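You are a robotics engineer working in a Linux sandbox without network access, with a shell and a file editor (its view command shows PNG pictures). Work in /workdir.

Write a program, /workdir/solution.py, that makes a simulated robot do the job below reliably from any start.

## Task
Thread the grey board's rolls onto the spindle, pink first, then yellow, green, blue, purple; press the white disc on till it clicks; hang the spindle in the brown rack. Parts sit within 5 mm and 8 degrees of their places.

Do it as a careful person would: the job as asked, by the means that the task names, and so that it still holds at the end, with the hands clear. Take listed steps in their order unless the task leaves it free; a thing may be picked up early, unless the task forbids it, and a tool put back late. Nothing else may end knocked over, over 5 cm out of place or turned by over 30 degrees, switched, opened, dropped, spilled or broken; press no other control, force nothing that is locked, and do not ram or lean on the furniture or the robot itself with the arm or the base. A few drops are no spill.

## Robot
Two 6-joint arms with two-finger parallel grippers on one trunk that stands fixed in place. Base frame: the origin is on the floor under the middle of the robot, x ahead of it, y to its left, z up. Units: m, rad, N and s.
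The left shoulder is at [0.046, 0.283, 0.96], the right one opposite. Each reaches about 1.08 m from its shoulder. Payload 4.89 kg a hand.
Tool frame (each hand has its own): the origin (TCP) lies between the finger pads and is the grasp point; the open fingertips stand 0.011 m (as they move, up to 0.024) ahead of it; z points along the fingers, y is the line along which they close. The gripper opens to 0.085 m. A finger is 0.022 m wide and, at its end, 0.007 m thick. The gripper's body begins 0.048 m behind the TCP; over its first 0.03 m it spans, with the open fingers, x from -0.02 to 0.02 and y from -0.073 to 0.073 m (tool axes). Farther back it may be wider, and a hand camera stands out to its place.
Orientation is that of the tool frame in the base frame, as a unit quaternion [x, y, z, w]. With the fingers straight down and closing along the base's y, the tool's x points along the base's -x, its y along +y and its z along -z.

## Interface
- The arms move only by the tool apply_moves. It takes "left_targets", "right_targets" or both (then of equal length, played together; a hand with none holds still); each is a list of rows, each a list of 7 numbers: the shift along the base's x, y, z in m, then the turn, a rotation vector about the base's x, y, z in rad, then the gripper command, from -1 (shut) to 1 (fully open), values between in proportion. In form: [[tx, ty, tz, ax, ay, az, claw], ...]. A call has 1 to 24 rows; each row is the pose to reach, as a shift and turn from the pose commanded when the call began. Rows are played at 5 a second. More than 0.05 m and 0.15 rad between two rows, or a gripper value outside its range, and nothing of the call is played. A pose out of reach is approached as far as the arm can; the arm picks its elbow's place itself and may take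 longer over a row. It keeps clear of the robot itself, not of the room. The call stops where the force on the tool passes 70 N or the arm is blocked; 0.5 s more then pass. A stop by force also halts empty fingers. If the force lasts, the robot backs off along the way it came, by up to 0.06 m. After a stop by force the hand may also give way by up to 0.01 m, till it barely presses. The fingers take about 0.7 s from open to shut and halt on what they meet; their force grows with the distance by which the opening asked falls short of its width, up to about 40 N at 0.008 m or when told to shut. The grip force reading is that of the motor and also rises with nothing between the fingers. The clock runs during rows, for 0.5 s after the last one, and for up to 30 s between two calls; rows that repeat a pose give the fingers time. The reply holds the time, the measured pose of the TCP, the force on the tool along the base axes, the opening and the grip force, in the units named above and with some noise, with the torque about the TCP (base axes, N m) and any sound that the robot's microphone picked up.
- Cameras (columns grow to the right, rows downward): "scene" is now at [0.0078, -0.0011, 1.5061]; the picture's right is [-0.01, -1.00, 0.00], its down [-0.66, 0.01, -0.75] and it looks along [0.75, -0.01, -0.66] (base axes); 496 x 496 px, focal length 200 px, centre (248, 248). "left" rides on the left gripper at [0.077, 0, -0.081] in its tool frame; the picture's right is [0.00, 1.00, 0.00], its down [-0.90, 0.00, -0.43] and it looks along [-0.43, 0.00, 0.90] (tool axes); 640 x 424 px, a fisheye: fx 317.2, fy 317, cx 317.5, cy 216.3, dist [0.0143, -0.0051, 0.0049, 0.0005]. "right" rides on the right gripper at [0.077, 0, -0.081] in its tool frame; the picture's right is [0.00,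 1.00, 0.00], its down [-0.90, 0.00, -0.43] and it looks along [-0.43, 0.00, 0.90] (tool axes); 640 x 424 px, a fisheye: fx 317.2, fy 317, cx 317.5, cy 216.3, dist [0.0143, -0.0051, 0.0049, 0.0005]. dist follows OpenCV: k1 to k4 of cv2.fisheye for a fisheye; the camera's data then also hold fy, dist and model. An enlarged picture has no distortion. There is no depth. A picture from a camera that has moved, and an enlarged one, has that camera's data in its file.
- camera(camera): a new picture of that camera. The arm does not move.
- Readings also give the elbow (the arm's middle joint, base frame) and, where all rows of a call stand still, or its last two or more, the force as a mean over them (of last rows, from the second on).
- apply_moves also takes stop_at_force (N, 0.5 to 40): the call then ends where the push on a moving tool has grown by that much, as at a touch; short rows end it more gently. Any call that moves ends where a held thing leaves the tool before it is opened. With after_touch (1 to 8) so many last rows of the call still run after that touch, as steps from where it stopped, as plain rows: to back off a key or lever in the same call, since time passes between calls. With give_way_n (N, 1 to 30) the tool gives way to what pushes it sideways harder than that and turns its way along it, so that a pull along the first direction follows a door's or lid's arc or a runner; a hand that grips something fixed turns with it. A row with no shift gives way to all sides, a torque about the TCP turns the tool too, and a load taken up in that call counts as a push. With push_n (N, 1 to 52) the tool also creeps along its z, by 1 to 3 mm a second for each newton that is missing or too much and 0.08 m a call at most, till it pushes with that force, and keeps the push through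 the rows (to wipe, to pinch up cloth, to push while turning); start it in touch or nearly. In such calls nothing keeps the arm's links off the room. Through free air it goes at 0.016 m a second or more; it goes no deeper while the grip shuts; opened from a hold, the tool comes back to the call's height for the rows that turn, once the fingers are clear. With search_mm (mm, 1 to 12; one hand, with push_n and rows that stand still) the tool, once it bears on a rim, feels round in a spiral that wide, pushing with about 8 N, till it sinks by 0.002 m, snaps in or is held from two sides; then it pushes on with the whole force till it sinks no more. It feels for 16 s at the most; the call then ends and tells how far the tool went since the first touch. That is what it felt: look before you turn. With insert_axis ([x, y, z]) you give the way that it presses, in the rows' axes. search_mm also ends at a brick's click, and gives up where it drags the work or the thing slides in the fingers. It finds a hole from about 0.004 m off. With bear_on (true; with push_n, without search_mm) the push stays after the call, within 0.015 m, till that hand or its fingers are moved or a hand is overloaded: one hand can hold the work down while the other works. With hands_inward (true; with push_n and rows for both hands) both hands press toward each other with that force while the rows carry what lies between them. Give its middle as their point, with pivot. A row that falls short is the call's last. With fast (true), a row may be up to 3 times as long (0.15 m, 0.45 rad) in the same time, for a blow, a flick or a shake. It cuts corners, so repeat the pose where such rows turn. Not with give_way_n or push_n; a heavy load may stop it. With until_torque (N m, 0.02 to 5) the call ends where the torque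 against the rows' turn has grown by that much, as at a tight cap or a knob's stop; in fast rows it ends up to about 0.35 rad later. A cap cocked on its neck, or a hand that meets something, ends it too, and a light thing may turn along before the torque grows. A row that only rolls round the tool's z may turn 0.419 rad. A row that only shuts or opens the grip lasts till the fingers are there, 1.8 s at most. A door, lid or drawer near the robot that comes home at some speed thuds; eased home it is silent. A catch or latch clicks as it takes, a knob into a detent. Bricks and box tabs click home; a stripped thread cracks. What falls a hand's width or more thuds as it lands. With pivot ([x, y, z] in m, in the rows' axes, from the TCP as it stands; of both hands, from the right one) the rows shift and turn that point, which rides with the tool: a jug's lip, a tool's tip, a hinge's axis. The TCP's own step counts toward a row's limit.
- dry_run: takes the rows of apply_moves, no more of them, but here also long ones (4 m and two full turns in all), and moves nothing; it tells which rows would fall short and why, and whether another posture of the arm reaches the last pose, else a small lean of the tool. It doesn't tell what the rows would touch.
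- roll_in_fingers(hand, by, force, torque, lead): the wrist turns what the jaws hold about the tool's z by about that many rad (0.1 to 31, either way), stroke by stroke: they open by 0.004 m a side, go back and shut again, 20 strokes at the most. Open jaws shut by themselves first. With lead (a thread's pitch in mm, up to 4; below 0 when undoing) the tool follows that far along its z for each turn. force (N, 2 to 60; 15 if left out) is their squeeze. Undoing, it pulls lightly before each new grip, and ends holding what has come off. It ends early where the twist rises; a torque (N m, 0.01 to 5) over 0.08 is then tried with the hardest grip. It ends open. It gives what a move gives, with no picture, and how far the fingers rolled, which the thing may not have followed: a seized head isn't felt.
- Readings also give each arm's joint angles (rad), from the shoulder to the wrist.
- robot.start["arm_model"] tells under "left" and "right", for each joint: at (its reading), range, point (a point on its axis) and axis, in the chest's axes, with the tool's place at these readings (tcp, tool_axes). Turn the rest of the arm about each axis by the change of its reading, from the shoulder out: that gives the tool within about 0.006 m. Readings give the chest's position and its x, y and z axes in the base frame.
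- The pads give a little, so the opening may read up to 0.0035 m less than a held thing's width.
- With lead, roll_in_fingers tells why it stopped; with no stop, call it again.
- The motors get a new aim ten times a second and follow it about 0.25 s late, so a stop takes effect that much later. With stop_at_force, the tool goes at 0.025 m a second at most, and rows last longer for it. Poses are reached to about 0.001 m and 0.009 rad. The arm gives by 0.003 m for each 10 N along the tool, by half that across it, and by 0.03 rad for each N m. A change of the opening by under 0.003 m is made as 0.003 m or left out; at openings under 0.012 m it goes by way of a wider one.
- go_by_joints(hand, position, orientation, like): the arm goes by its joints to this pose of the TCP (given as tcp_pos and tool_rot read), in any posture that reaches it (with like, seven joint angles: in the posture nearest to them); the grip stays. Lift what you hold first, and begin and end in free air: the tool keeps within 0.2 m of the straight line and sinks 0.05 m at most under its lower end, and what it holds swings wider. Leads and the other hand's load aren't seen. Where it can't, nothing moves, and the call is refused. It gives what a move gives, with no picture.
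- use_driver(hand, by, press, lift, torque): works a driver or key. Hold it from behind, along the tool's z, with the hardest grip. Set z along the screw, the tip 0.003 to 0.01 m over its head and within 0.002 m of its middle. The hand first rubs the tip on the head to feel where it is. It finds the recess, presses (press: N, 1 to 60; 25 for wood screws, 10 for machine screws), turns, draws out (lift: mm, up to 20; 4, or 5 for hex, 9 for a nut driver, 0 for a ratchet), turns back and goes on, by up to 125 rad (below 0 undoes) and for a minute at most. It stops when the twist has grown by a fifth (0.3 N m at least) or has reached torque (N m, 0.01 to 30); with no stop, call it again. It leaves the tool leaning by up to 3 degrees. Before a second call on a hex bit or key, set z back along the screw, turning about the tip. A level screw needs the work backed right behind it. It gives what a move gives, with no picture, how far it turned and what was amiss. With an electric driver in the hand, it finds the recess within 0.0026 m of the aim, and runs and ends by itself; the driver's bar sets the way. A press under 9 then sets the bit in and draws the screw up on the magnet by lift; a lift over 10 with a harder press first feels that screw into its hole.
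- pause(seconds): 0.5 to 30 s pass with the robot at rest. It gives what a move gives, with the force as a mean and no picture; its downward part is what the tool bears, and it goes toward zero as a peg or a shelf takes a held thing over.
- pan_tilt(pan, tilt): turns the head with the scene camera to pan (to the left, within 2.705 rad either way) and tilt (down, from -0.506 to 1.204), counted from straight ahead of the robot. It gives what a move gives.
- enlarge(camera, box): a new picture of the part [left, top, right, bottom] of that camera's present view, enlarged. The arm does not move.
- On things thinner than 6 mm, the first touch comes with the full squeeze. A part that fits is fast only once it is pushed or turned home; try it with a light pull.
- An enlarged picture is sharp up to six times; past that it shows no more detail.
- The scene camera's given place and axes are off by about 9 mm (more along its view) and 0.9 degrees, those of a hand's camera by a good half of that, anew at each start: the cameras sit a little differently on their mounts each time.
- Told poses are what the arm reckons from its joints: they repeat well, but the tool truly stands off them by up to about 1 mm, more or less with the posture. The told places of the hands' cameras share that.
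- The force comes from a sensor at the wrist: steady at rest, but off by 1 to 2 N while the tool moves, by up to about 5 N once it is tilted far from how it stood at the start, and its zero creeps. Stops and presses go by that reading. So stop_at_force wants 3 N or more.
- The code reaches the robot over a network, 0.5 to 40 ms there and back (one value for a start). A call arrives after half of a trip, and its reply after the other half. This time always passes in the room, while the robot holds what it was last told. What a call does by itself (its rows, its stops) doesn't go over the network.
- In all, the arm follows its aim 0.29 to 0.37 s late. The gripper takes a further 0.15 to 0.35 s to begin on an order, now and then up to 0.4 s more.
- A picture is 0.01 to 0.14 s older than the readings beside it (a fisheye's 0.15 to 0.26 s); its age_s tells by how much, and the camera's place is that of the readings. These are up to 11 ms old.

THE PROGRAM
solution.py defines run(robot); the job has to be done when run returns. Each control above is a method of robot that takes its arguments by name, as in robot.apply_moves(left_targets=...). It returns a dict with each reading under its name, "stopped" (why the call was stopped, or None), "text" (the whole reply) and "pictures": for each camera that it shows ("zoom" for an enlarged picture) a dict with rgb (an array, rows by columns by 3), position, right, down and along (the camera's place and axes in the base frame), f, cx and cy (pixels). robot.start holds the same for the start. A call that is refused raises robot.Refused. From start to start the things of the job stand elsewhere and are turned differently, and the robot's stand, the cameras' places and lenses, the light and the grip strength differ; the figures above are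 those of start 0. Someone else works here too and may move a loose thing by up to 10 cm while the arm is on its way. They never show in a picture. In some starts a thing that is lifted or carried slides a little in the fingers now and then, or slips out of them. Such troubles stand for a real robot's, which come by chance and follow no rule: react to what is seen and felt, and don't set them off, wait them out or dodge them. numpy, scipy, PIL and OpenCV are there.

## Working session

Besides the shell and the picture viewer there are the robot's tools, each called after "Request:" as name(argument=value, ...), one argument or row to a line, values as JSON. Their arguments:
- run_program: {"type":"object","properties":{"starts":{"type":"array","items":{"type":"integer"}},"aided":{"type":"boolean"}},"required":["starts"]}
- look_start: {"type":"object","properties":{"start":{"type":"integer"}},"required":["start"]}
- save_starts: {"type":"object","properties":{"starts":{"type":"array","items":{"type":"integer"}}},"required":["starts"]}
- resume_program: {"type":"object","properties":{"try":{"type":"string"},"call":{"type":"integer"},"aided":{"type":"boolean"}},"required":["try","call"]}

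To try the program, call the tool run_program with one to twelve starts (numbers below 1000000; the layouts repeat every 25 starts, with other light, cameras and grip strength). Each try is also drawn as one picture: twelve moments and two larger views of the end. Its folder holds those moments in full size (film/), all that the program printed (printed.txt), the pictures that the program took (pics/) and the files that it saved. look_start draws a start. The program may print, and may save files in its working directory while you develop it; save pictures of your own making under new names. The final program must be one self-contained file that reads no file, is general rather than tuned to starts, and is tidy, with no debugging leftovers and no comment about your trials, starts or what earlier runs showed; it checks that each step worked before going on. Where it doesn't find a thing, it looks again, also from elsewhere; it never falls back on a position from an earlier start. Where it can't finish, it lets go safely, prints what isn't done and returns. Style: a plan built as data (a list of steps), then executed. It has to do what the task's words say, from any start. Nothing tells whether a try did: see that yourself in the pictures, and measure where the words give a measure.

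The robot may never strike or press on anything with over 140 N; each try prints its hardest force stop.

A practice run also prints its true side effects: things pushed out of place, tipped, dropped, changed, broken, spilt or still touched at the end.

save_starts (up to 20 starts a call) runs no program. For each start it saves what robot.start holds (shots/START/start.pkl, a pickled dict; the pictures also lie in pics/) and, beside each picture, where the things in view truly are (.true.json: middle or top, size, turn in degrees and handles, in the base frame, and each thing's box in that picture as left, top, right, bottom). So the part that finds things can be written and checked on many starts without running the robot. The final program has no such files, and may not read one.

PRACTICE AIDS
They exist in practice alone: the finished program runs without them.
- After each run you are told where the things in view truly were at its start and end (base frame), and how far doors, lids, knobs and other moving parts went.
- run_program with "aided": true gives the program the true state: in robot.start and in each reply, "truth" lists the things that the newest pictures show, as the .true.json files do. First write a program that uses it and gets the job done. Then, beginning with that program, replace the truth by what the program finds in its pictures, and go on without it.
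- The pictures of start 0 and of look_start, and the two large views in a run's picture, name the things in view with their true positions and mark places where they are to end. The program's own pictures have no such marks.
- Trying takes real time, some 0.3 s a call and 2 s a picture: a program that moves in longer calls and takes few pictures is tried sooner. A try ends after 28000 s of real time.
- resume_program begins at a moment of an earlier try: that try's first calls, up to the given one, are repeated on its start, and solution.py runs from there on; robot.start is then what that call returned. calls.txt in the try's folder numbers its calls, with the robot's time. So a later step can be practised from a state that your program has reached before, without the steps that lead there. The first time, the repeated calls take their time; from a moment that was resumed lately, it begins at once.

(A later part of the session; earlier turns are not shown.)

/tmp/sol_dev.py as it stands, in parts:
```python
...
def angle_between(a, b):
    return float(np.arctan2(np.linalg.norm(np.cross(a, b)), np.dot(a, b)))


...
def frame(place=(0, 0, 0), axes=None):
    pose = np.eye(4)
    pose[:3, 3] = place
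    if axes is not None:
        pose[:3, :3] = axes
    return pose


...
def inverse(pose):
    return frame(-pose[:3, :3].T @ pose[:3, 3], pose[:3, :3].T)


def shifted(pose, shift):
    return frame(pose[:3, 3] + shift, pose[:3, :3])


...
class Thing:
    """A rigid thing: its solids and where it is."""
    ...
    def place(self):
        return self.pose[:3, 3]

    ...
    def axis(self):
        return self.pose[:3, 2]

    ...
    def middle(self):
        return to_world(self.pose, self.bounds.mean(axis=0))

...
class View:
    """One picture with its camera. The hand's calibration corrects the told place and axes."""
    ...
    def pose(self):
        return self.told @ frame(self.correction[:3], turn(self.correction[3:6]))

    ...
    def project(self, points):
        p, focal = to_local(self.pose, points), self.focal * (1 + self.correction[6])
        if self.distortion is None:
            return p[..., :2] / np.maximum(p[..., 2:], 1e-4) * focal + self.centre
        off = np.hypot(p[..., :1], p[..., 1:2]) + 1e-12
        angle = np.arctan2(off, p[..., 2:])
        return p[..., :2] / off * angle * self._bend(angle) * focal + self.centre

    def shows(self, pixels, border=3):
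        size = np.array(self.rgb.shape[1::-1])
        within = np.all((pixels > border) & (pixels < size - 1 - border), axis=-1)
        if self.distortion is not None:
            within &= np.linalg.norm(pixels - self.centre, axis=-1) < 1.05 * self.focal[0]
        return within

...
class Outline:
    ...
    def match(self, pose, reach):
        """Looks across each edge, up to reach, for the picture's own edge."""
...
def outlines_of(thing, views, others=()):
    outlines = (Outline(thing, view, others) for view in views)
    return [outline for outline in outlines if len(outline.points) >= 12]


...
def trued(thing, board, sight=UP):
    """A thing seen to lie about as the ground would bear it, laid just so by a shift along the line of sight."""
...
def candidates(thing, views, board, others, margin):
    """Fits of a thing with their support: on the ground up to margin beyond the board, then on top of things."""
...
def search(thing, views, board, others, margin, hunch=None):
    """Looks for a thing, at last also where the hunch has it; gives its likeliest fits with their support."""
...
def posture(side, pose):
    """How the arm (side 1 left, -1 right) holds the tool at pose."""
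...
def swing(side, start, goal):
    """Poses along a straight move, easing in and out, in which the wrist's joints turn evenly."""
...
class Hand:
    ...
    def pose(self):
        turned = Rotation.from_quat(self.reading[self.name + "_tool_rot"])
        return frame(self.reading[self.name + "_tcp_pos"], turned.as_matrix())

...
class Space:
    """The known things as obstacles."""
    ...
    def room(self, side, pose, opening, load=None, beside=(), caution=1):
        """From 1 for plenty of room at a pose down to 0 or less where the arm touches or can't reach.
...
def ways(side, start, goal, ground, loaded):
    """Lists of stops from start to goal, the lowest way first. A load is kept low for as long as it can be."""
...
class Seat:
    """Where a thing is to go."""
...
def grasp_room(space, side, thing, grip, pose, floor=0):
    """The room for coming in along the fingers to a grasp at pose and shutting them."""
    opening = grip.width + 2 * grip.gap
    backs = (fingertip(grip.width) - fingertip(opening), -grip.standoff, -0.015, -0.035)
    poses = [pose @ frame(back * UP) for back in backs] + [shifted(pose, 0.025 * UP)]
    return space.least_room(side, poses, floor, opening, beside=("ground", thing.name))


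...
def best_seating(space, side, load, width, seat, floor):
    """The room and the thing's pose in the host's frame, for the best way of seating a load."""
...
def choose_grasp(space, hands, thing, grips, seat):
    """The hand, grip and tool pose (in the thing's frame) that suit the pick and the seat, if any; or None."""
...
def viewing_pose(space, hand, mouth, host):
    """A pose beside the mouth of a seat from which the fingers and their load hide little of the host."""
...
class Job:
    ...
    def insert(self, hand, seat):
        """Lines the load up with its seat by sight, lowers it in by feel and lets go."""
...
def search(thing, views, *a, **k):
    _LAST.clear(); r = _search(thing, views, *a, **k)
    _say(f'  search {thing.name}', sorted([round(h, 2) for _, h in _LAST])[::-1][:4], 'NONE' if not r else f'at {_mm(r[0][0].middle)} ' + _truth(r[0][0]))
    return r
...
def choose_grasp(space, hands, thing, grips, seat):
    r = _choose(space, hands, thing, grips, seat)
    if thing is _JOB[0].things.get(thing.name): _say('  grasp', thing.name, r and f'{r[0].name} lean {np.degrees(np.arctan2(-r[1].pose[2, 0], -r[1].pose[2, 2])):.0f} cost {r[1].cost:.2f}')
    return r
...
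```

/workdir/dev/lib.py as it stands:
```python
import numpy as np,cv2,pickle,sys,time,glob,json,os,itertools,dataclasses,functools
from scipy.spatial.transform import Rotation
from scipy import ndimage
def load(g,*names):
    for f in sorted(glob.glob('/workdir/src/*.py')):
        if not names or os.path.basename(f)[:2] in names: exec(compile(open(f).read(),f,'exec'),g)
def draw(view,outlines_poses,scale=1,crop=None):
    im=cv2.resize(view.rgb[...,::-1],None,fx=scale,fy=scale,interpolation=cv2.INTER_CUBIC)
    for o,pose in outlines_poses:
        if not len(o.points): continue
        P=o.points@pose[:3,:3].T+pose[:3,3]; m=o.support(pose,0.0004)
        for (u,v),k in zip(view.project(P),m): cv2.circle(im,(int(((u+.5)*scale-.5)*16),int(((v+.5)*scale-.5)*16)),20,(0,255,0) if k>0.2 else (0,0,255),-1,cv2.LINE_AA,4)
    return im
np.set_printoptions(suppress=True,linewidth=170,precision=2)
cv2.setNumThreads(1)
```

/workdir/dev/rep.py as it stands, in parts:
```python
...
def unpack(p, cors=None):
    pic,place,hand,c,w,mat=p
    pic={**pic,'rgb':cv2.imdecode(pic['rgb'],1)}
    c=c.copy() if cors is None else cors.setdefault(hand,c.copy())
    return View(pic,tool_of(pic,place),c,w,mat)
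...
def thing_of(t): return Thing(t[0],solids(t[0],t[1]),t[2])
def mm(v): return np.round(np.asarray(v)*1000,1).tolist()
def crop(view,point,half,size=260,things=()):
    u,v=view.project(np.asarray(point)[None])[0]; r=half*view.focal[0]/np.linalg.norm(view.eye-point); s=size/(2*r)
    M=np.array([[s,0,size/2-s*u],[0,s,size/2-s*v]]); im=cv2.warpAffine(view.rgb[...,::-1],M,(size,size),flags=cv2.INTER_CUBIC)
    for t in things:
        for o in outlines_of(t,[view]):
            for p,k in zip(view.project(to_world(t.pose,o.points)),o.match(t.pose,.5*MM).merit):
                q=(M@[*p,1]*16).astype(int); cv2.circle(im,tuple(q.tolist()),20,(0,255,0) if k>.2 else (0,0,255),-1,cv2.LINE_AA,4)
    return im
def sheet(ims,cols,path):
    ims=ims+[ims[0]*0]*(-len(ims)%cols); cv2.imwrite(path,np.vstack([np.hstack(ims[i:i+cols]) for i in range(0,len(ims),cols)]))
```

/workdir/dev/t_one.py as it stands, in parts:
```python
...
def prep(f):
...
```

Request:
resume_program(
  try="025_start44",
  call=497,
  aided=true,
)

```text
start 44: the program ran to its end; ended at 1374 s after 15 calls; force stops 0; side effects: washi disc is still touched; picture: runs/028_start44/film.png
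truly, at the start (base frame, m): walnut tape rack middle [0.74, -0.2, 0.791], turned -121.0 degrees; wooden spindle middle [0.724, -0.02, 0.816], turned -143.0 degrees; pink washi roll middle [0.906, -0.058, 0.766], turned -152.0 degrees; yellow washi roll middle [0.806, -0.073, 0.766], turned 8.0 degrees; green washi roll middle [0.873, 0.02, 0.766], turned -48.0 degrees; blue washi roll middle [0.704, -0.317, 0.766], turned -81.0 degrees; purple washi roll middle [0.903, 0.147, 0.766], turned -88.0 degrees; end disc middle [0.706, -0.399, 0.761], turned 47.0 degrees; grey craft board middle [0.8, -0.103, 0.761], turned -91.0 degrees
truly, at the end (base frame, m): walnut tape rack middle [0.74, -0.2, 0.791], turned -121.0 degrees; wooden spindle middle [0.821, -0.028, 0.818], turned -149.0 degrees; pink washi roll middle [0.82, -0.029, 0.784], turned 84.0 degrees; yellow washi roll middle [0.821, -0.029, 0.799], turned -65.0 degrees; green washi roll middle [0.82, -0.028, 0.814], turned -37.0 degrees; blue washi roll middle [0.821, -0.028, 0.829], turned -64.0 degrees; purple washi roll middle [0.821, -0.027, 0.844], turned -111.0 degrees; end disc middle [0.821, -0.028, 0.859], turned -140.0 degrees; grey craft board middle [0.8, -0.103, 0.761], turned -91.0 degrees; curl of backing paper middle [1.016, -0.088, 0.753], its own corners [[1.045, -0.078, 0.75], [0.997, -0.115, 0.75], [0.997, -0.115, 0.756], [1.045, -0.078, 0.756]], 77% lying open; bead page marker middle [1.042, -0.171, 0.755], turned to 0.4 degrees (shut -100.0, open 100.0); bead page marker middle [1.043, -0.187, 0.755], turned to 0.4 degrees (shut -100.0, open 100.0); black journal pen middle [0.947, 0.244, 0.755], turned -88.0 degrees; torn length of washi tape middle [1.124, -0.143, 0.767], its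 own corners [[1.131, -0.113, 0.755], [1.148, -0.135, 0.755], [1.148, -0.135, 0.778], [1.131, -0.113, 0.778]], 19% lying open; vintage label tape roll middle [1.126, -0.142, 0.767], turned -88.0 degrees; squared page middle [1.155, -0.121, 0.754], turned to 180.0 degrees (shut 0.0, open 180.0)
truly, parts that move: bead page marker turns from -100 (shut) to 100 (open) degrees: 0.4 at the start, 0.4 to 0.4 on the way, 0.4 at the end; bead page marker turns from -100 (shut) to 100 (open) degrees: 0.4 at the start, 0.4 to 0.4 on the way, 0.4 at the end; squared page turns from 0 (shut) to 180 (open) degrees: 180 at the start, 180 to 180 on the way, 180 at the end
s 1317.6 [0.6, -0.6, 1.0] [0.8214, -0.0286, 0.8884] 0.018 anged by as much as was asked; the  [([0.821, -0.028, 0.86], -140.0), ([0.821, -0.029, 0.818], -149.0)]
up 1318.8 [0.2, -0.5, -0.2] [0.8214, -0.0285, 0.8982] 0.018 None [([0.821, -0.028, 0.859], -140.0), ([0.821, -0.029, 0.818], -149.0)]
p 1339.3 [0.1, -0.7, -0.1] [0.8214, -0.0285, 0.8982] 0.018 None [([0.821, -0.028, 0.859], -140.0), ([0.821, -0.029, 0.818], -149.0)]
dn 1340.5 [0.1, -1.2, 0.1] [0.8217, -0.0286, 0.8883] 0.018 None [([0.821, -0.028, 0.86], -140.0), ([0.821, -0.029, 0.818], -149.0)]
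t 1341.7 [-0.1, -1.2, 2.1] [0.8217, -0.0286, 0.8882] 0.018 None [([0.821, -0.028, 0.86], -140.0), ([0.821, -0.029, 0.818], -149.0)]
t 1342.9 [-0.3, -0.9, 3.8] [0.8217, -0.0286, 0.8882] 0.018 None [([0.821, -0.028, 0.859], -140.0), ([0.821, -0.029, 0.818], -149.0)]
t 1344.1 [-0.4, -1.3, 5.7] [0.8217, -0.0285, 0.8882] 0.018 None [([0.821, -0.028, 0.859], -140.0), ([0.821, -0.029, 0.818], -149.0)]
p 1364.6 [0.0, -1.3, 5.8] [0.8218, -0.0285, 0.8882] 0.018 None [([0.821, -0.028, 0.859], -140.0), ([0.821, -0.029, 0.818], -149.0)]
0 1365.8 [-0.6, -1.4, 7.4] [0.8219, -0.0285, 0.8882] 0.018 None [([0.821, -0.028, 0.859], -140.0), ([0.821, -0.029, 0.818], -149.0)]
1 1367.0 [-1.0, -1.8, 9.3] [0.8219, -0.0285, 0.8882] 0.018 None [([0.821, -0.028, 0.859], -140.0), ([0.821, -0.029, 0.818], -149.0)]
2 1368.2 [-1.3, -1.7, 10.9] [0.8219, -0.0285, 0.8882] 0.018 None [([0.821, -0.028, 0.859], -140.0), ([0.821, -0.029, 0.818], -149.0)]
3 1369.4 [-1.5, -2.1, 12.7] [0.822, -0.0285, 0.8882] 0.018 None [([0.821, -0.028, 0.859], -140.0), ([0.821, -0.029, 0.818], -149.0)]
4 1370.6 [-1.7, -1.8, 14.6] [0.822, -0.0285, 0.8882] 0.018 None [([0.821, -0.028, 0.859], -140.0), ([0.821, -0.029, 0.818], -149.0)]
5 1371.8 [-1.9, -2.0, 16.0] [0.8221, -0.0284, 0.8882] 0.018 None [([0.821, -0.028, 0.859], -140.0), ([0.821, -0.029, 0.818], -149.0)]
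6 1373.0 [-2.4, -2.2, 18.0] [0.8221, -0.0284, 0.8882] 0.018 None [([0.821, -0.028, 0.859], -140.0), ([0.821, -0.028, 0.818], -149.0)]
7 1374.2 [-2.5, -2.3, 19.8] [0.8222, -0.0284, 0.8882] 0.018 None [([0.821, -0.028, 0.859], -140.0), ([0.821, -0.028, 0.818], -149.0)]
```

```bash
cd /workdir; grep -A5 "== .* press the disc" runs/023_start19/log.txt runs/023_start18/log.txt runs/023_start21/log.txt | grep -E "feel|grip" | cut -c1-120; cat > solution.py <<'E'
import numpy as np
def run(robot):
    H='right' if robot.start['right_grip_width']<.025 else 'left'
    c=2*.018/.085-1; rng=np.random.default_rng(1)
    def mv(d,n=3): return robot.apply_moves(**{H+'_targets':[[*map(float,d),0,0,0,c]]*n})
    off=np.zeros(3); out=[]
    for k in range(24):
        new=np.append(rng.uniform(-.0015,.0015,2),0)
        mv((0,0,.004)); mv(new-off); off=new; r=mv((0,0,-.004)); down=0; s=''
        for i in range(14):
            r=mv((0,0,-.0025)); down+=.0025; s+=r.get('heard','')
            if r['stopped'] or r[H+'_wrist_force'][2]>(11 if k<16 else 48): break
        out.append(f"{r[H+'_wrist_force'][2]:.0f}{s}")
        if r['stopped']: out.append(r['stopped'][:90]); break
        r=mv((0,0,down))
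        if r['stopped']: out.append('left!'); mv((0,0,robot.start[H+'_tcp_pos'][2]-r[H+'_tcp_pos'][2]))
    print(*out)
E
```

```text
runs/023_start18/log.txt-  [251] grip right 18.0 -> 18.0 0.1N
runs/023_start18/log.txt-  [256] feel short 4.7 off [0.1, -0.5, 4.7] F [-0.4, 0.2, 0.9]
runs/023_start21/log.txt-  [254] grip right 18.0 -> 17.7 0.0N
runs/023_start21/log.txt-  [260] feel short 4.7 off [0.9, 0.4, 4.7] F [-0.4, -0.2, 2.0]
```

Request:
resume_program(
  try="025_start44",
  call=446,
  aided=true,
)

```text
start 44: the program ran to its end; ended at 1489 s after 240 calls; force stops 0; side effects: washi disc is still touched; picture: runs/029_start44/film.png
truly, at the start (base frame, m): walnut tape rack middle [0.74, -0.2, 0.791], turned -121.0 degrees; wooden spindle middle [0.724, -0.02, 0.816], turned -143.0 degrees; pink washi roll middle [0.906, -0.058, 0.766], turned -152.0 degrees; yellow washi roll middle [0.806, -0.073, 0.766], turned 8.0 degrees; green washi roll middle [0.873, 0.02, 0.766], turned -48.0 degrees; blue washi roll middle [0.704, -0.317, 0.766], turned -81.0 degrees; purple washi roll middle [0.903, 0.147, 0.766], turned -88.0 degrees; end disc middle [0.706, -0.399, 0.761], turned 47.0 degrees; grey craft board middle [0.8, -0.103, 0.761], turned -91.0 degrees
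truly, at the end (base frame, m): walnut tape rack middle [0.742, -0.199, 0.791], turned -121.0 degrees; wooden spindle middle [0.823, -0.027, 0.818], turned -164.0 degrees; pink washi roll middle [0.824, -0.027, 0.784], turned 66.0 degrees; yellow washi roll middle [0.823, -0.027, 0.799], turned -82.0 degrees; green washi roll middle [0.823, -0.027, 0.814], turned -54.0 degrees; blue washi roll middle [0.823, -0.028, 0.829], turned -93.0 degrees; purple washi roll middle [0.823, -0.029, 0.844], turned -153.0 degrees; end disc middle [0.824, -0.027, 0.859], turned -167.0 degrees; grey craft board middle [0.801, -0.102, 0.761], turned -91.0 degrees; curl of backing paper middle [1.016, -0.088, 0.753], its own corners [[1.045, -0.078, 0.75], [0.997, -0.115, 0.75], [0.997, -0.115, 0.756], [1.045, -0.078, 0.756]], 77% lying open; pen cap middle [0.949, 0.19, 0.756], turned -88.0 degrees; bead page marker middle [1.042, -0.171, 0.755], turned to 0.4 degrees (shut -100.0, open 100.0); bead page marker middle [1.043, -0.187, 0.755], turned to 0.4 degrees (shut -100.0, open 100.0); black journal pen middle [0.947, 0.244, 0.755], turned -88.0 degrees; torn length of washi tape middle [1.124, -0.143, 0.767], its own corners [[1.131, -0.113, 0.755], [1.148, -0.135, 0.755], [1.148, -0.135, 0.778], [1.131, -0.113, 0.778]], 19% lying open; vintage label tape roll middle [1.126, -0.142, 0.767], turned -88.0 degrees
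truly, parts that move: checked page turns from 0 (shut) to 180 (open) degrees: -0 at the start, -0 to -0 on the way, -0 at the end; squared page turns from 0 (shut) to 180 (open) degrees: 180 at the start, 180 to 180 on the way, 180 at the end; journal front cover turns from 0 (shut) to 180 (open) degrees: 180 at the start, 180 to 180 on the way, 180 at the end; bead page marker turns from -100 (shut) to 100 (open) degrees: 0.4 at the start, 0.4 to 0.4 on the way, 0.4 at the end; bead page marker turns from -100 (shut) to 100 (open) degrees: 0.4 at the start, 0.4 to 0.4 on the way, 0.4 at the end
12 13 12 14 12 14 12 12 12 14 12 12 12 14 13 13 52 51 52 52 52 53 52 52
```

```bash
cd /workdir; cat > solution.py <<'E'
import numpy as np
def run(robot):
    c=2*.018/.085-1
    def mv(d,n=3): return robot.apply_moves(right_targets=[[*map(float,d),0,0,0,c]]*n)
    mv((0,0,.01)); robot.pause(seconds=20); mv((0,0,-.01)); out=[]
    for i in range(8):
        r=mv((0,0,-.0025)); out.append(r['right_wrist_force'][2])
        if r['stopped']: out.append(r['stopped'][:90]); break
    print(*out)
E
```

```text
(no output)
```

Request:
resume_program(
  try="025_start44",
  call=497,
  aided=true,
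)

```text
start 44: the program ran to its end; ended at 1350 s after 11 calls; force stops 0; side effects: washi disc is still touched; picture: runs/030_start44/film.png
truly, at the start (base frame, m): walnut tape rack middle [0.74, -0.2, 0.791], turned -121.0 degrees; wooden spindle middle [0.724, -0.02, 0.816], turned -143.0 degrees; pink washi roll middle [0.906, -0.058, 0.766], turned -152.0 degrees; yellow washi roll middle [0.806, -0.073, 0.766], turned 8.0 degrees; green washi roll middle [0.873, 0.02, 0.766], turned -48.0 degrees; blue washi roll middle [0.704, -0.317, 0.766], turned -81.0 degrees; purple washi roll middle [0.903, 0.147, 0.766], turned -88.0 degrees; end disc middle [0.706, -0.399, 0.761], turned 47.0 degrees; grey craft board middle [0.8, -0.103, 0.761], turned -91.0 degrees
truly, at the end (base frame, m): walnut tape rack middle [0.74, -0.2, 0.791], turned -121.0 degrees; wooden spindle middle [0.821, -0.028, 0.818], turned -149.0 degrees; pink washi roll middle [0.821, -0.029, 0.784], turned 84.0 degrees; yellow washi roll middle [0.821, -0.029, 0.799], turned -65.0 degrees; green washi roll middle [0.82, -0.028, 0.814], turned -37.0 degrees; blue washi roll middle [0.821, -0.028, 0.829], turned -64.0 degrees; purple washi roll middle [0.821, -0.027, 0.844], turned -111.0 degrees; end disc middle [0.821, -0.028, 0.859], turned -140.0 degrees; grey craft board middle [0.8, -0.103, 0.761], turned -91.0 degrees; curl of backing paper middle [1.016, -0.088, 0.753], its own corners [[1.045, -0.078, 0.75], [0.997, -0.115, 0.75], [0.997, -0.115, 0.756], [1.045, -0.078, 0.756]], 77% lying open; bead page marker middle [1.042, -0.171, 0.755], turned to 0.4 degrees (shut -100.0, open 100.0); bead page marker middle [1.043, -0.187, 0.755], turned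 to 0.4 degrees (shut -100.0, open 100.0); black journal pen middle [0.947, 0.244, 0.755], turned -88.0 degrees; torn length of washi tape middle [1.124, -0.143, 0.767], its own corners [[1.131, -0.113, 0.755], [1.148, -0.135, 0.755], [1.148, -0.135, 0.778], [1.131, -0.113, 0.778]], 19% lying open; vintage label tape roll middle [1.126, -0.142, 0.767], turned -88.0 degrees; squared page middle [1.155, -0.121, 0.754], turned to 180.0 degrees (shut 0.0, open 180.0)
truly, parts that move: bead page marker turns from -100 (shut) to 100 (open) degrees: 0.4 at the start, 0.4 to 0.4 on the way, 0.4 at the end; bead page marker turns from -100 (shut) to 100 (open) degrees: 0.4 at the start, 0.4 to 0.4 on the way, 0.4 at the end; squared page turns from 0 (shut) to 180 (open) degrees: 180 at the start, 180 to 180 on the way, 180 at the end
3.2 8.5 11.9 17.0 20.6 25.9 29.3 34.3
```

```bash
cd /workdir/dev; export OMP_NUM_THREADS=1 OPENBLAS_NUM_THREADS=1; cat > /tmp/t50.py <<'E'
import sys; sys.path.insert(0,'/workdir/dev')
from t_one import *
V,b,T=prep('/workdir/runs/025_start50/dbg.pkl'); c=np.array(T['disc']['centre'])
others=[]
for n in ("rack","spindle",*COLOURS): others.append(search(Thing(n,SHAPES[n],np.eye(4)),V,b,others,.15)[0][0])
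R=list(candidates(Thing('disc',SHAPES['disc'],np.eye(4)),V,b,others,.06))
for f,h in R: print(round(h,2),mm(f.middle),mm(f.middle-c),round(np.degrees(angle_between(f.axis,UP))),[len(o.points) for o in outlines_of(f,V,others)])
R.sort(key=lambda x:-x[1]); ims=[]
for f in [next(f for f,h in R if np.linalg.norm(f.middle-c)>.03), min(R,key=lambda x:np.linalg.norm(x[0].middle-c))[0]]:
    ims+=([crop(v,f.middle,.045,things=[f]) for v in V if v.shows(v.project(f.middle[None]))[0]]+[np.zeros((260,260,3),np.uint8)]*6)[:6]
sheet(ims,6,'/tmp/m.jpg')
E
python3 /tmp/t50.py; sed -n 1,14p ../runs/025_start50/log.txt | cut -c1-150; grep "track.*disc" ../runs/025_start50/log.txt | cut -c1-150 | head -3
```

```text
0.21 [858.9, -6.1, 762.2] [-113.1, 166.9, 0.2] 4 [87, 74, 84, 102, 60, 90, 83, 106, 91, 112, 97]
0.23 [869.9, -5.5, 766.3] [-102.1, 167.5, 4.3] 129 [66, 58, 63, 75, 39, 65, 63, 82, 70, 82, 74]
0.41 [972.3, -173.2, 761.7] [0.3, -0.2, -0.3] 24 [63, 65, 88, 78, 88, 84, 61, 55, 19, 60, 72, 64]
0.26 [970.3, -167.4, 755.4] [-1.7, 5.6, -6.6] 115 [65, 65, 65, 58, 70, 67, 61, 56, 18, 59, 72, 54]
0.31 [861.7, -67.2, 761.8] [-110.3, 105.8, -0.2] 2 [27, 15, 14, 23, 31, 29, 36, 29, 43, 30]
0.17 [846.4, -69.3, 770.2] [-125.6, 103.7, 8.2] 95 [67, 57, 34, 63, 77, 62, 66, 61, 57, 68, 77, 37]
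0.24 [775.2, -117.0, 762.7] [-196.8, 56.0, 0.7] 1 [72, 63, 64, 64, 78, 59, 67, 56, 62, 79, 59]
0.3 [781.3, -128.7, 760.4] [-190.7, 44.3, -1.6] 123 [49, 49, 65, 55, 66, 60, 48, 47, 51, 57, 46]
0.23 [793.0, 104.4, 760.6] [-179.0, 277.4, -1.4] 2 [42, 27, 34, 34, 65, 66, 74, 74, 69, 79]
0.18 [807.2, 106.8, 753.3] [-164.8, 279.8, -8.7] 81 [36, 27, 27, 33, 56, 60, 49, 60, 67, 55]
0.24 [749.1, -31.4, 761.2] [-222.9, 141.6, -0.8] 1 [65, 53, 52, 69, 26, 72, 65, 65, 71, 65, 63]
0.29 [762.6, -40.7, 754.7] [-209.4, 132.3, -7.3] 101 [56, 50, 48, 55, 39, 55, 50, 42, 53, 61, 37]
0.24 [771.7, -126.9, 761.7] [-200.3, 46.1, -0.3] 1 [55, 48, 27, 37, 24, 29, 55, 48, 50, 55, 43]
0.3 [774.5, -125.1, 764.7] [-197.5, 47.9, 2.7] 49 [66, 50, 61, 49, 65, 51, 74, 64, 68, 82, 57]
0.22 [1009.3, -414.8, 753.3] [37.3, -241.8, -8.7] 2 [60, 44, 69, 71, 70, 54, 54, 55]
0.28 [1022.7, -440.7, 755.7] [50.7, -267.7, -6.3] 89 [53, 15, 61, 50, 51, 51]
0.18 [993.2, 239.4, 752.5] [21.2, 412.4, -9.5] 3 [54, 54, 57, 62, 64, 84, 56, 80, 96]
0.21 [1000.2, 227.7, 754.0] [28.2, 400.7, -8.0] 123 [48, 48, 51, 54, 56, 58, 54, 63, 71]
0.25 [858.5, -4.3, 758.6] [-113.5, 168.7, -3.4] 19 [85, 66, 84, 101, 57, 86, 72, 108, 90, 111, 95]
0.45 [1006.7, -413.3, 750.9] [34.7, -240.3, -11.1] 32 [47, 35, 61, 57, 58, 44, 38, 41]
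0.41 [972.0, -173.2, 761.9] [0.0, -0.2, -0.1] 25 [62, 64, 88, 77, 87, 84, 61, 55, 18, 59, 72, 63]
0.4 [1022.8, -44.3, 768.4] [50.8, 128.7, 6.4] 86 [45, 55, 55, 44, 27, 59, 23, 58]
== [0] find the grey board
== [6] find the things
  search rack [0.49] at [881.2, -114.7, 790.8] true@32 [0.2, -0.7, -0.2] tilt 0.3/0
  search spindle [0.43, 0.22, 0.19, 0.15] at [1062.6, -49.7, 764.5] true@32 [0.6, 0.3, -1.5] tilt 95.6/95
  search pink [0.51] at [816.2, 187.4, 765.5] true@32 [0.2, -0.6, -0.5] tilt 2.6/0
  search yellow [0.54, 0.28, 0.27] at [980.0, -296.4, 762.8] true@32 [1.0, -0.4, -2.2] tilt 22.7/21
  search green [0.53] at [791.6, 90.3, 765.9] true@32 [-0.4, -0.7, -0.1] tilt 1.4/0
  search blue [0.59] at [748.7, -45.3, 765.6] true@32 [0.7, -0.3, -0.4] tilt 0.1/0
  search purple [0.48] at [774.6, -128.5, 765.5] true@32 [0.6, -0.5, -0.5] tilt 0.9/0
  search disc [0.45, 0.43, 0.41, 0.41] at [1006.7, -413.3, 750.9] true@32 [34.7, -240.3, -11.1] tilt 31.9/25
  search socket [0.48] at [865.2, -6.5, 765.1] 
== [32] stand the spindle in the board's socket
  grasp spindle None
  grasp spindle right lean -132 cost 0.69
  [76] track#9 disc sup 0.43 n7 moved [7.2, 6.1, -0.2] turned 1.0 true@76 [41.4, -231.6, -10.1] tilt 37.8/25 
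  [143] track#21 disc sup 0.40 n7 moved [10.3, 4.0, 3.8] turned 5.2 true@143 [50.9, -225.8, -4.9] tilt 41.4/25 
  [208] track#33 disc sup 0.41 n7 moved [2.6, -0.8, -7.8] turned 7.9 true@208 [53.7, -228.1, -13.2] tilt 43.3/25 
```

View /tmp/m.jpg

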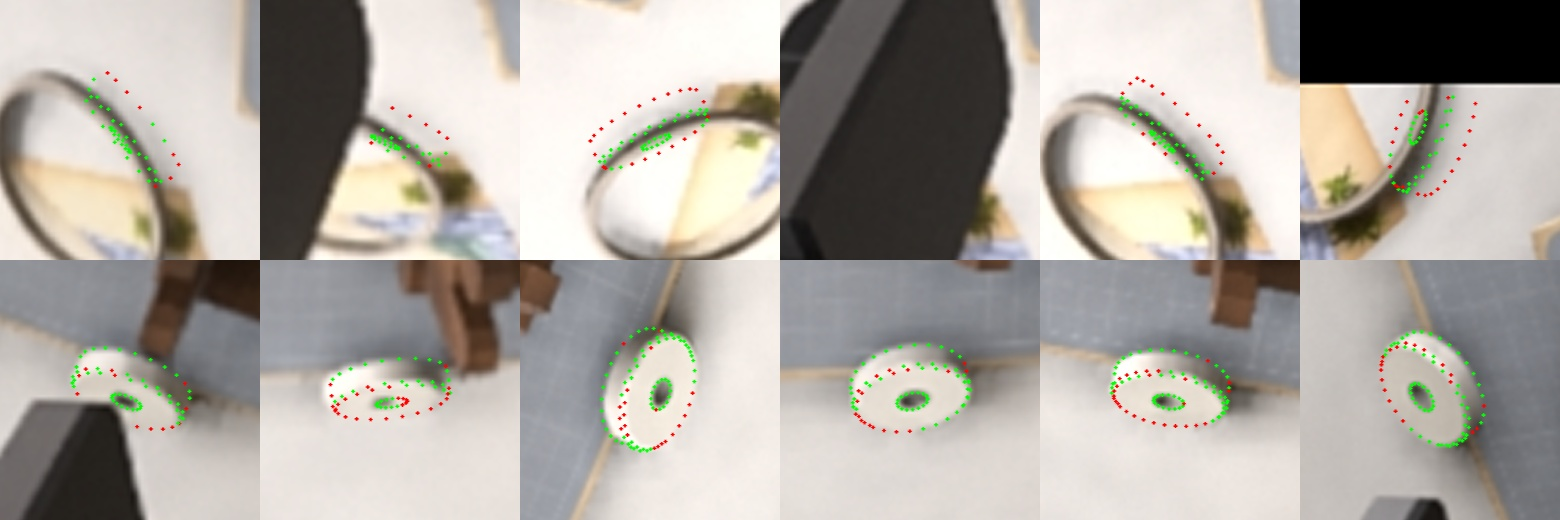

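```bash
cd /workdir; python3 - <<'E'
import glob,re,collections
A=collections.defaultdict(list)
for f in sorted(glob.glob('runs/02[0-5]*/log.txt')):
    L=open(f).read().splitlines()
    for a,b in zip(L,L[1:]):
        m=re.match(r'\s+search (\w+) \[([\d.]+)',a); k=re.search(r'track#\d+ (\w+) sup ([\d.]+)',b)
        if m and k and m[1]==k[1]:
            e=re.search(r'true@\d+ \[(.*?)\]',b); ok='?' if not e else max(abs(float(x)) for x in e[1].split(','))<4
            A[m[1],ok].append((float(k[2]),float(m[2])))
for k,v in A.items(): print(k,len(v),sorted(v)[:5],sorted(v)[-4:])
E
```

```text
('socket', '?') 26 [(0.2, 0.25), (0.2, 0.25), (0.2, 0.26), (0.2, 0.29), (0.2, 0.29)] [(0.41, 0.4), (0.44, 0.4), (0.44, 0.41), (0.44, 0.41)]
('disc', True) 1 [(0.54, 0.4)] [(0.54, 0.4)]
('yellow', False) 3 [(0.3, 0.24), (0.33, 0.25), (0.33, 0.26)] [(0.3, 0.24), (0.33, 0.25), (0.33, 0.26)]
('rack', True) 1 [(0.54, 0.41)] [(0.54, 0.41)]
('spindle', True) 1 [(0.38, 0.38)] [(0.38, 0.38)]
```

```bash
cd /workdir/dev; export OMP_NUM_THREADS=1 OPENBLAS_NUM_THREADS=1; sed -n 12,200p ../runs/025_start30/log.txt | awk '/\[187\] track/{p=1} p' | grep -v -E "track#[0-9]+ (rack|socket|pink|yel|green|blue|purple|disc)" | head -24 | cut -c1-150; cat > /tmp/t30.py <<'E'
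import sys; sys.path.insert(0,'/workdir/dev')
from rep import *
from types import SimpleNamespace as NS
D=pickle.load(open('/workdir/runs/025_start30/dbg.pkl','rb')); b=Thing('board',SHAPES['board'],D['board']); hands=[NS(side=1,name='l'),NS(side=-1,name='r')]
for n,p,ts,alts,_,tr in D['tracks']:
    if n in (10,12,24,36):
        t=thing_of(ts[1]); want=thing_of(ts[0]); others=[thing_of(x) for x in ts[2:]]; sock=[o for o in others if o.name=='socket'][0]
        seat=Seat(sock,[frame((SOCKET_HEIGHT-PIN_LENGTH)*UP)],PIN_LENGTH+5*MM,3.5*MM); t=trued(t,b)
        o=f'{n} {mm(t.middle)} axis {t.axis.round(2)}'
        for dz in (0,1,2,3,4):
            x=t.at(shifted(t.pose,dz*MM*UP)); sp=Space(b,[x,*others]); c=choose_grasp(sp,hands,x,BARE_GRIPS,seat)
            o+=f' | {dz}: '+(f'{c[0].name} cost {c[1].cost:.2f} room {grasp_room(sp,c[0].side,x,c[1],x.pose@c[2]):.2f}' if c else '-')
        print(o)
E
python3 /tmp/t30.py
```

```text
  [187] track#36 spindle sup 0.56 n6 moved [-0.1, 0.5, 0.5] turned 0.2 true@187 [0.2, -0.9, 1.0] tilt 94.5/95 
  grasp spindle None
!! [187] TROUBLE neither hand can take the spindle to the socket
  [191] grip right 85.0 -> 85.3 0.0N
  [217] track#45 spindle sup 0.46 n6 moved [0.7, 0.7, -0.8] turned 0.9 true@217 [0.8, -0.5, -0.4] tilt 95.4/95 
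== [217] stand the spindle in the board's socket
  grasp spindle right lean -80 cost 0.30
  [219] grip right 49.0 -> 49.1 0.0N
  [224] track#46 spindle sup 0.58 n2 moved [-0.1, -0.0, 0.5] turned 1.3 true@224 [0.6, -0.7, 1.7] tilt 94.4/95 
  [226] feel short 0.4 off [-0.4, -0.3, 0.5] F [-0.5, 0.1, 0.1]
  [227] grip right 19.0 -> 26.5 45.2N
!! [228] TROUBLE no clear way for the right hand
  [230] apply_moves stopped=stopped in row 13 (right hand): TOUCH; the c {}
  [230] feel short 29.3 off [-0.1, -1.2, 29.3] F [-0.7, -0.3, 0.1]
  [231] grip right 35.5 -> 35.9 0.0N
  [236] grip right 85.0 -> 85.3 0.0N
  [262] track#55 spindle sup 0.46 n6 moved [0.7, 1.1, -1.2] turned 1.0 true@262 [0.4, -0.8, -0.7] tilt 95.3/95 
== [262] stand the spindle in the board's socket
  grasp spindle None
  grasp spindle right lean -90 cost 0.00
  [264] grip right 49.0 -> 49.1 0.0N
  [268] track#56 spindle sup 0.57 n2 moved [-0.3, -0.4, 0.2] turned 0.9 true@268 [-0.1, -1.3, 1.1] tilt 94.6/95 
  [270] feel short 0.3 off [-0.3, 0.8, 0.3] F [0.2, -0.7, 0.2]
  [271] grip right 19.0 -> 26.5 45.1N
10 [790.1, -98.6, 775.8] axis [ 0.26 -0.96 -0.09] | 0: - | 1: - | 2: r cost 0.57 room 0.13 | 3: r cost 0.57 room 0.28 | 4: r cost 0.57 room 0.34
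12 [855.6, -345.7, 775.9] axis [ 0.54  0.84 -0.09] | 0: - | 1: r cost 0.57 room 0.67 | 2: r cost 0.57 room 1.00 | 3: r cost 0.45 room 1.00 | 4: r cost 0.45 room 1.00
24 [858.0, -345.9, 775.6] axis [ 0.52  0.85 -0.08] | 0: - | 1: r cost 0.57 room 0.20 | 2: r cost 0.57 room 1.00 | 3: r cost 0.45 room 1.00 | 4: r cost 0.45 room 1.00
36 [858.2, -345.9, 775.5] axis [ 0.52  0.85 -0.08] | 0: - | 1: r cost 0.57 room 0.14 | 2: r cost 0.57 room 1.00 | 3: r cost 0.45 room 1.00 | 4: r cost 0.45 room 1.00
```

```bash
cd /workdir/dev; export OMP_NUM_THREADS=1 OPENBLAS_NUM_THREADS=1; cat > /tmp/t30.py <<'E'
import sys; sys.path.insert(0,'/workdir/dev')
from rep import *
from types import SimpleNamespace as NS
D=pickle.load(open('/workdir/runs/025_start30/dbg.pkl','rb')); b=Thing('board',SHAPES['board'],D['board']); hands=[NS(side=1,name='l'),NS(side=-1,name='r')]
pic=unpack(D['surveys'][0][0])._args[0] if 0 else None
p0=D['surveys'][0][0]; first={**p0[0],'rgb':cv2.imdecode(p0[0]['rgb'],1)}
for n,p,ts,alts,_,tr in D['tracks']:
    if n in (46,):
        t=thing_of(ts[0]); others=[thing_of(x) for x in ts[2:]]; sock=[o for o in others if o.name=='socket'][0]
        seat=Seat(sock,[frame((SOCKET_HEIGHT-PIN_LENGTH)*UP)],PIN_LENGTH+5*MM,3.5*MM)
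        h,g,pose=choose_grasp(Space(b,[t,*others]),hands,t,BARE_GRIPS,seat); sp=Space(b,others)
        h.load=t.at(inverse(pose)); h.aim=shifted(t.pose@pose,.025*UP); h.opening=h.asked=.027; h.lens=lambda:View(first,np.eye(4),np.zeros(7),.027,np.full(3,100.))
        r,s=best_seating(sp,h.side,h.load,.027,seat,0); mouth=shifted(sock.pose@s@inverse(h.load.pose),seat.entry*UP); goal=viewing_pose(sp,h,mouth,sock)
        print(g.cost,r,mm(h.aim[:3,3]),posture(h.side,h.aim).wrist,mm(goal[:3,3]),posture(h.side,goal).wrist,mm((goal-mouth)[:3,3]))
        for stops in ways(h.side,h.aim,goal,b.place[2],True):
            P=[q for a,c in zip(stops,stops[1:]) if a is not c for q in swing(h.side,a,c)]
            print(mm(stops[1][2,3]),np.array([sp.room(h.side,q,.027,h.load,caution=3) for q in P])[::3],min(posture(h.side,q).ease for q in P).__round__(2))
E
python3 /tmp/t30.py
```

```text
0.3 0.2724176822557913 [862.9, -338.8, 813.4] [ 0.   -0.15 -0.23  2.15] [789.4, -150.4, 854.6] [-0.11 -1.19  1.09  0.34] [-38.8, -81.2, 12.0]
813.4 [ 1.    1.    1.    1.    1.    0.62  0.16 -0.16 -0.26 -0.14  0.17  0.63  1.    0.91  0.71  0.64] -0.26
829.3 [ 1.    1.    1.    1.    1.    0.9   0.38 -0.03 -0.26 -0.28 -0.08  0.3   0.79  1.    0.83  0.67] -0.3
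869.3 [ 1.    1.    1.    1.    1.    0.81  0.3  -0.13 -0.39 -0.45 -0.28  0.07  0.55  1.    0.91  0.71  0.64] -0.45
909.3 [ 1.    1.    1.    1.    1.    0.78  0.26 -0.23 -0.58 -0.75 -0.7  -0.43  0.01  0.54  1.    0.83  0.67  0.64] -0.76
949.3 [ 1.    1.    1.    1.    0.96  0.49 -0.03 -0.52 -0.91 -1.12 -1.11 -0.88 -0.46  0.08  0.66  0.91  0.71  0.64  0.64] -1.14
999.3 [ 1.    1.    0.93  0.76  0.53  0.14 -0.35 -0.87 -1.32 -1.63 -1.73 -1.61 -1.27 -0.76 -0.16  0.43  0.83  0.67  0.64  0.64  0.64] -1.73
1059.3 [ 1.    1.    1.    0.96  0.84  0.51  0.02 -0.56 -1.13 -1.61 -1.92 -2.01 -1.87 -1.53 -1.04 -0.48  0.04  0.44  0.64  0.64  0.64  0.64] -2.01
```

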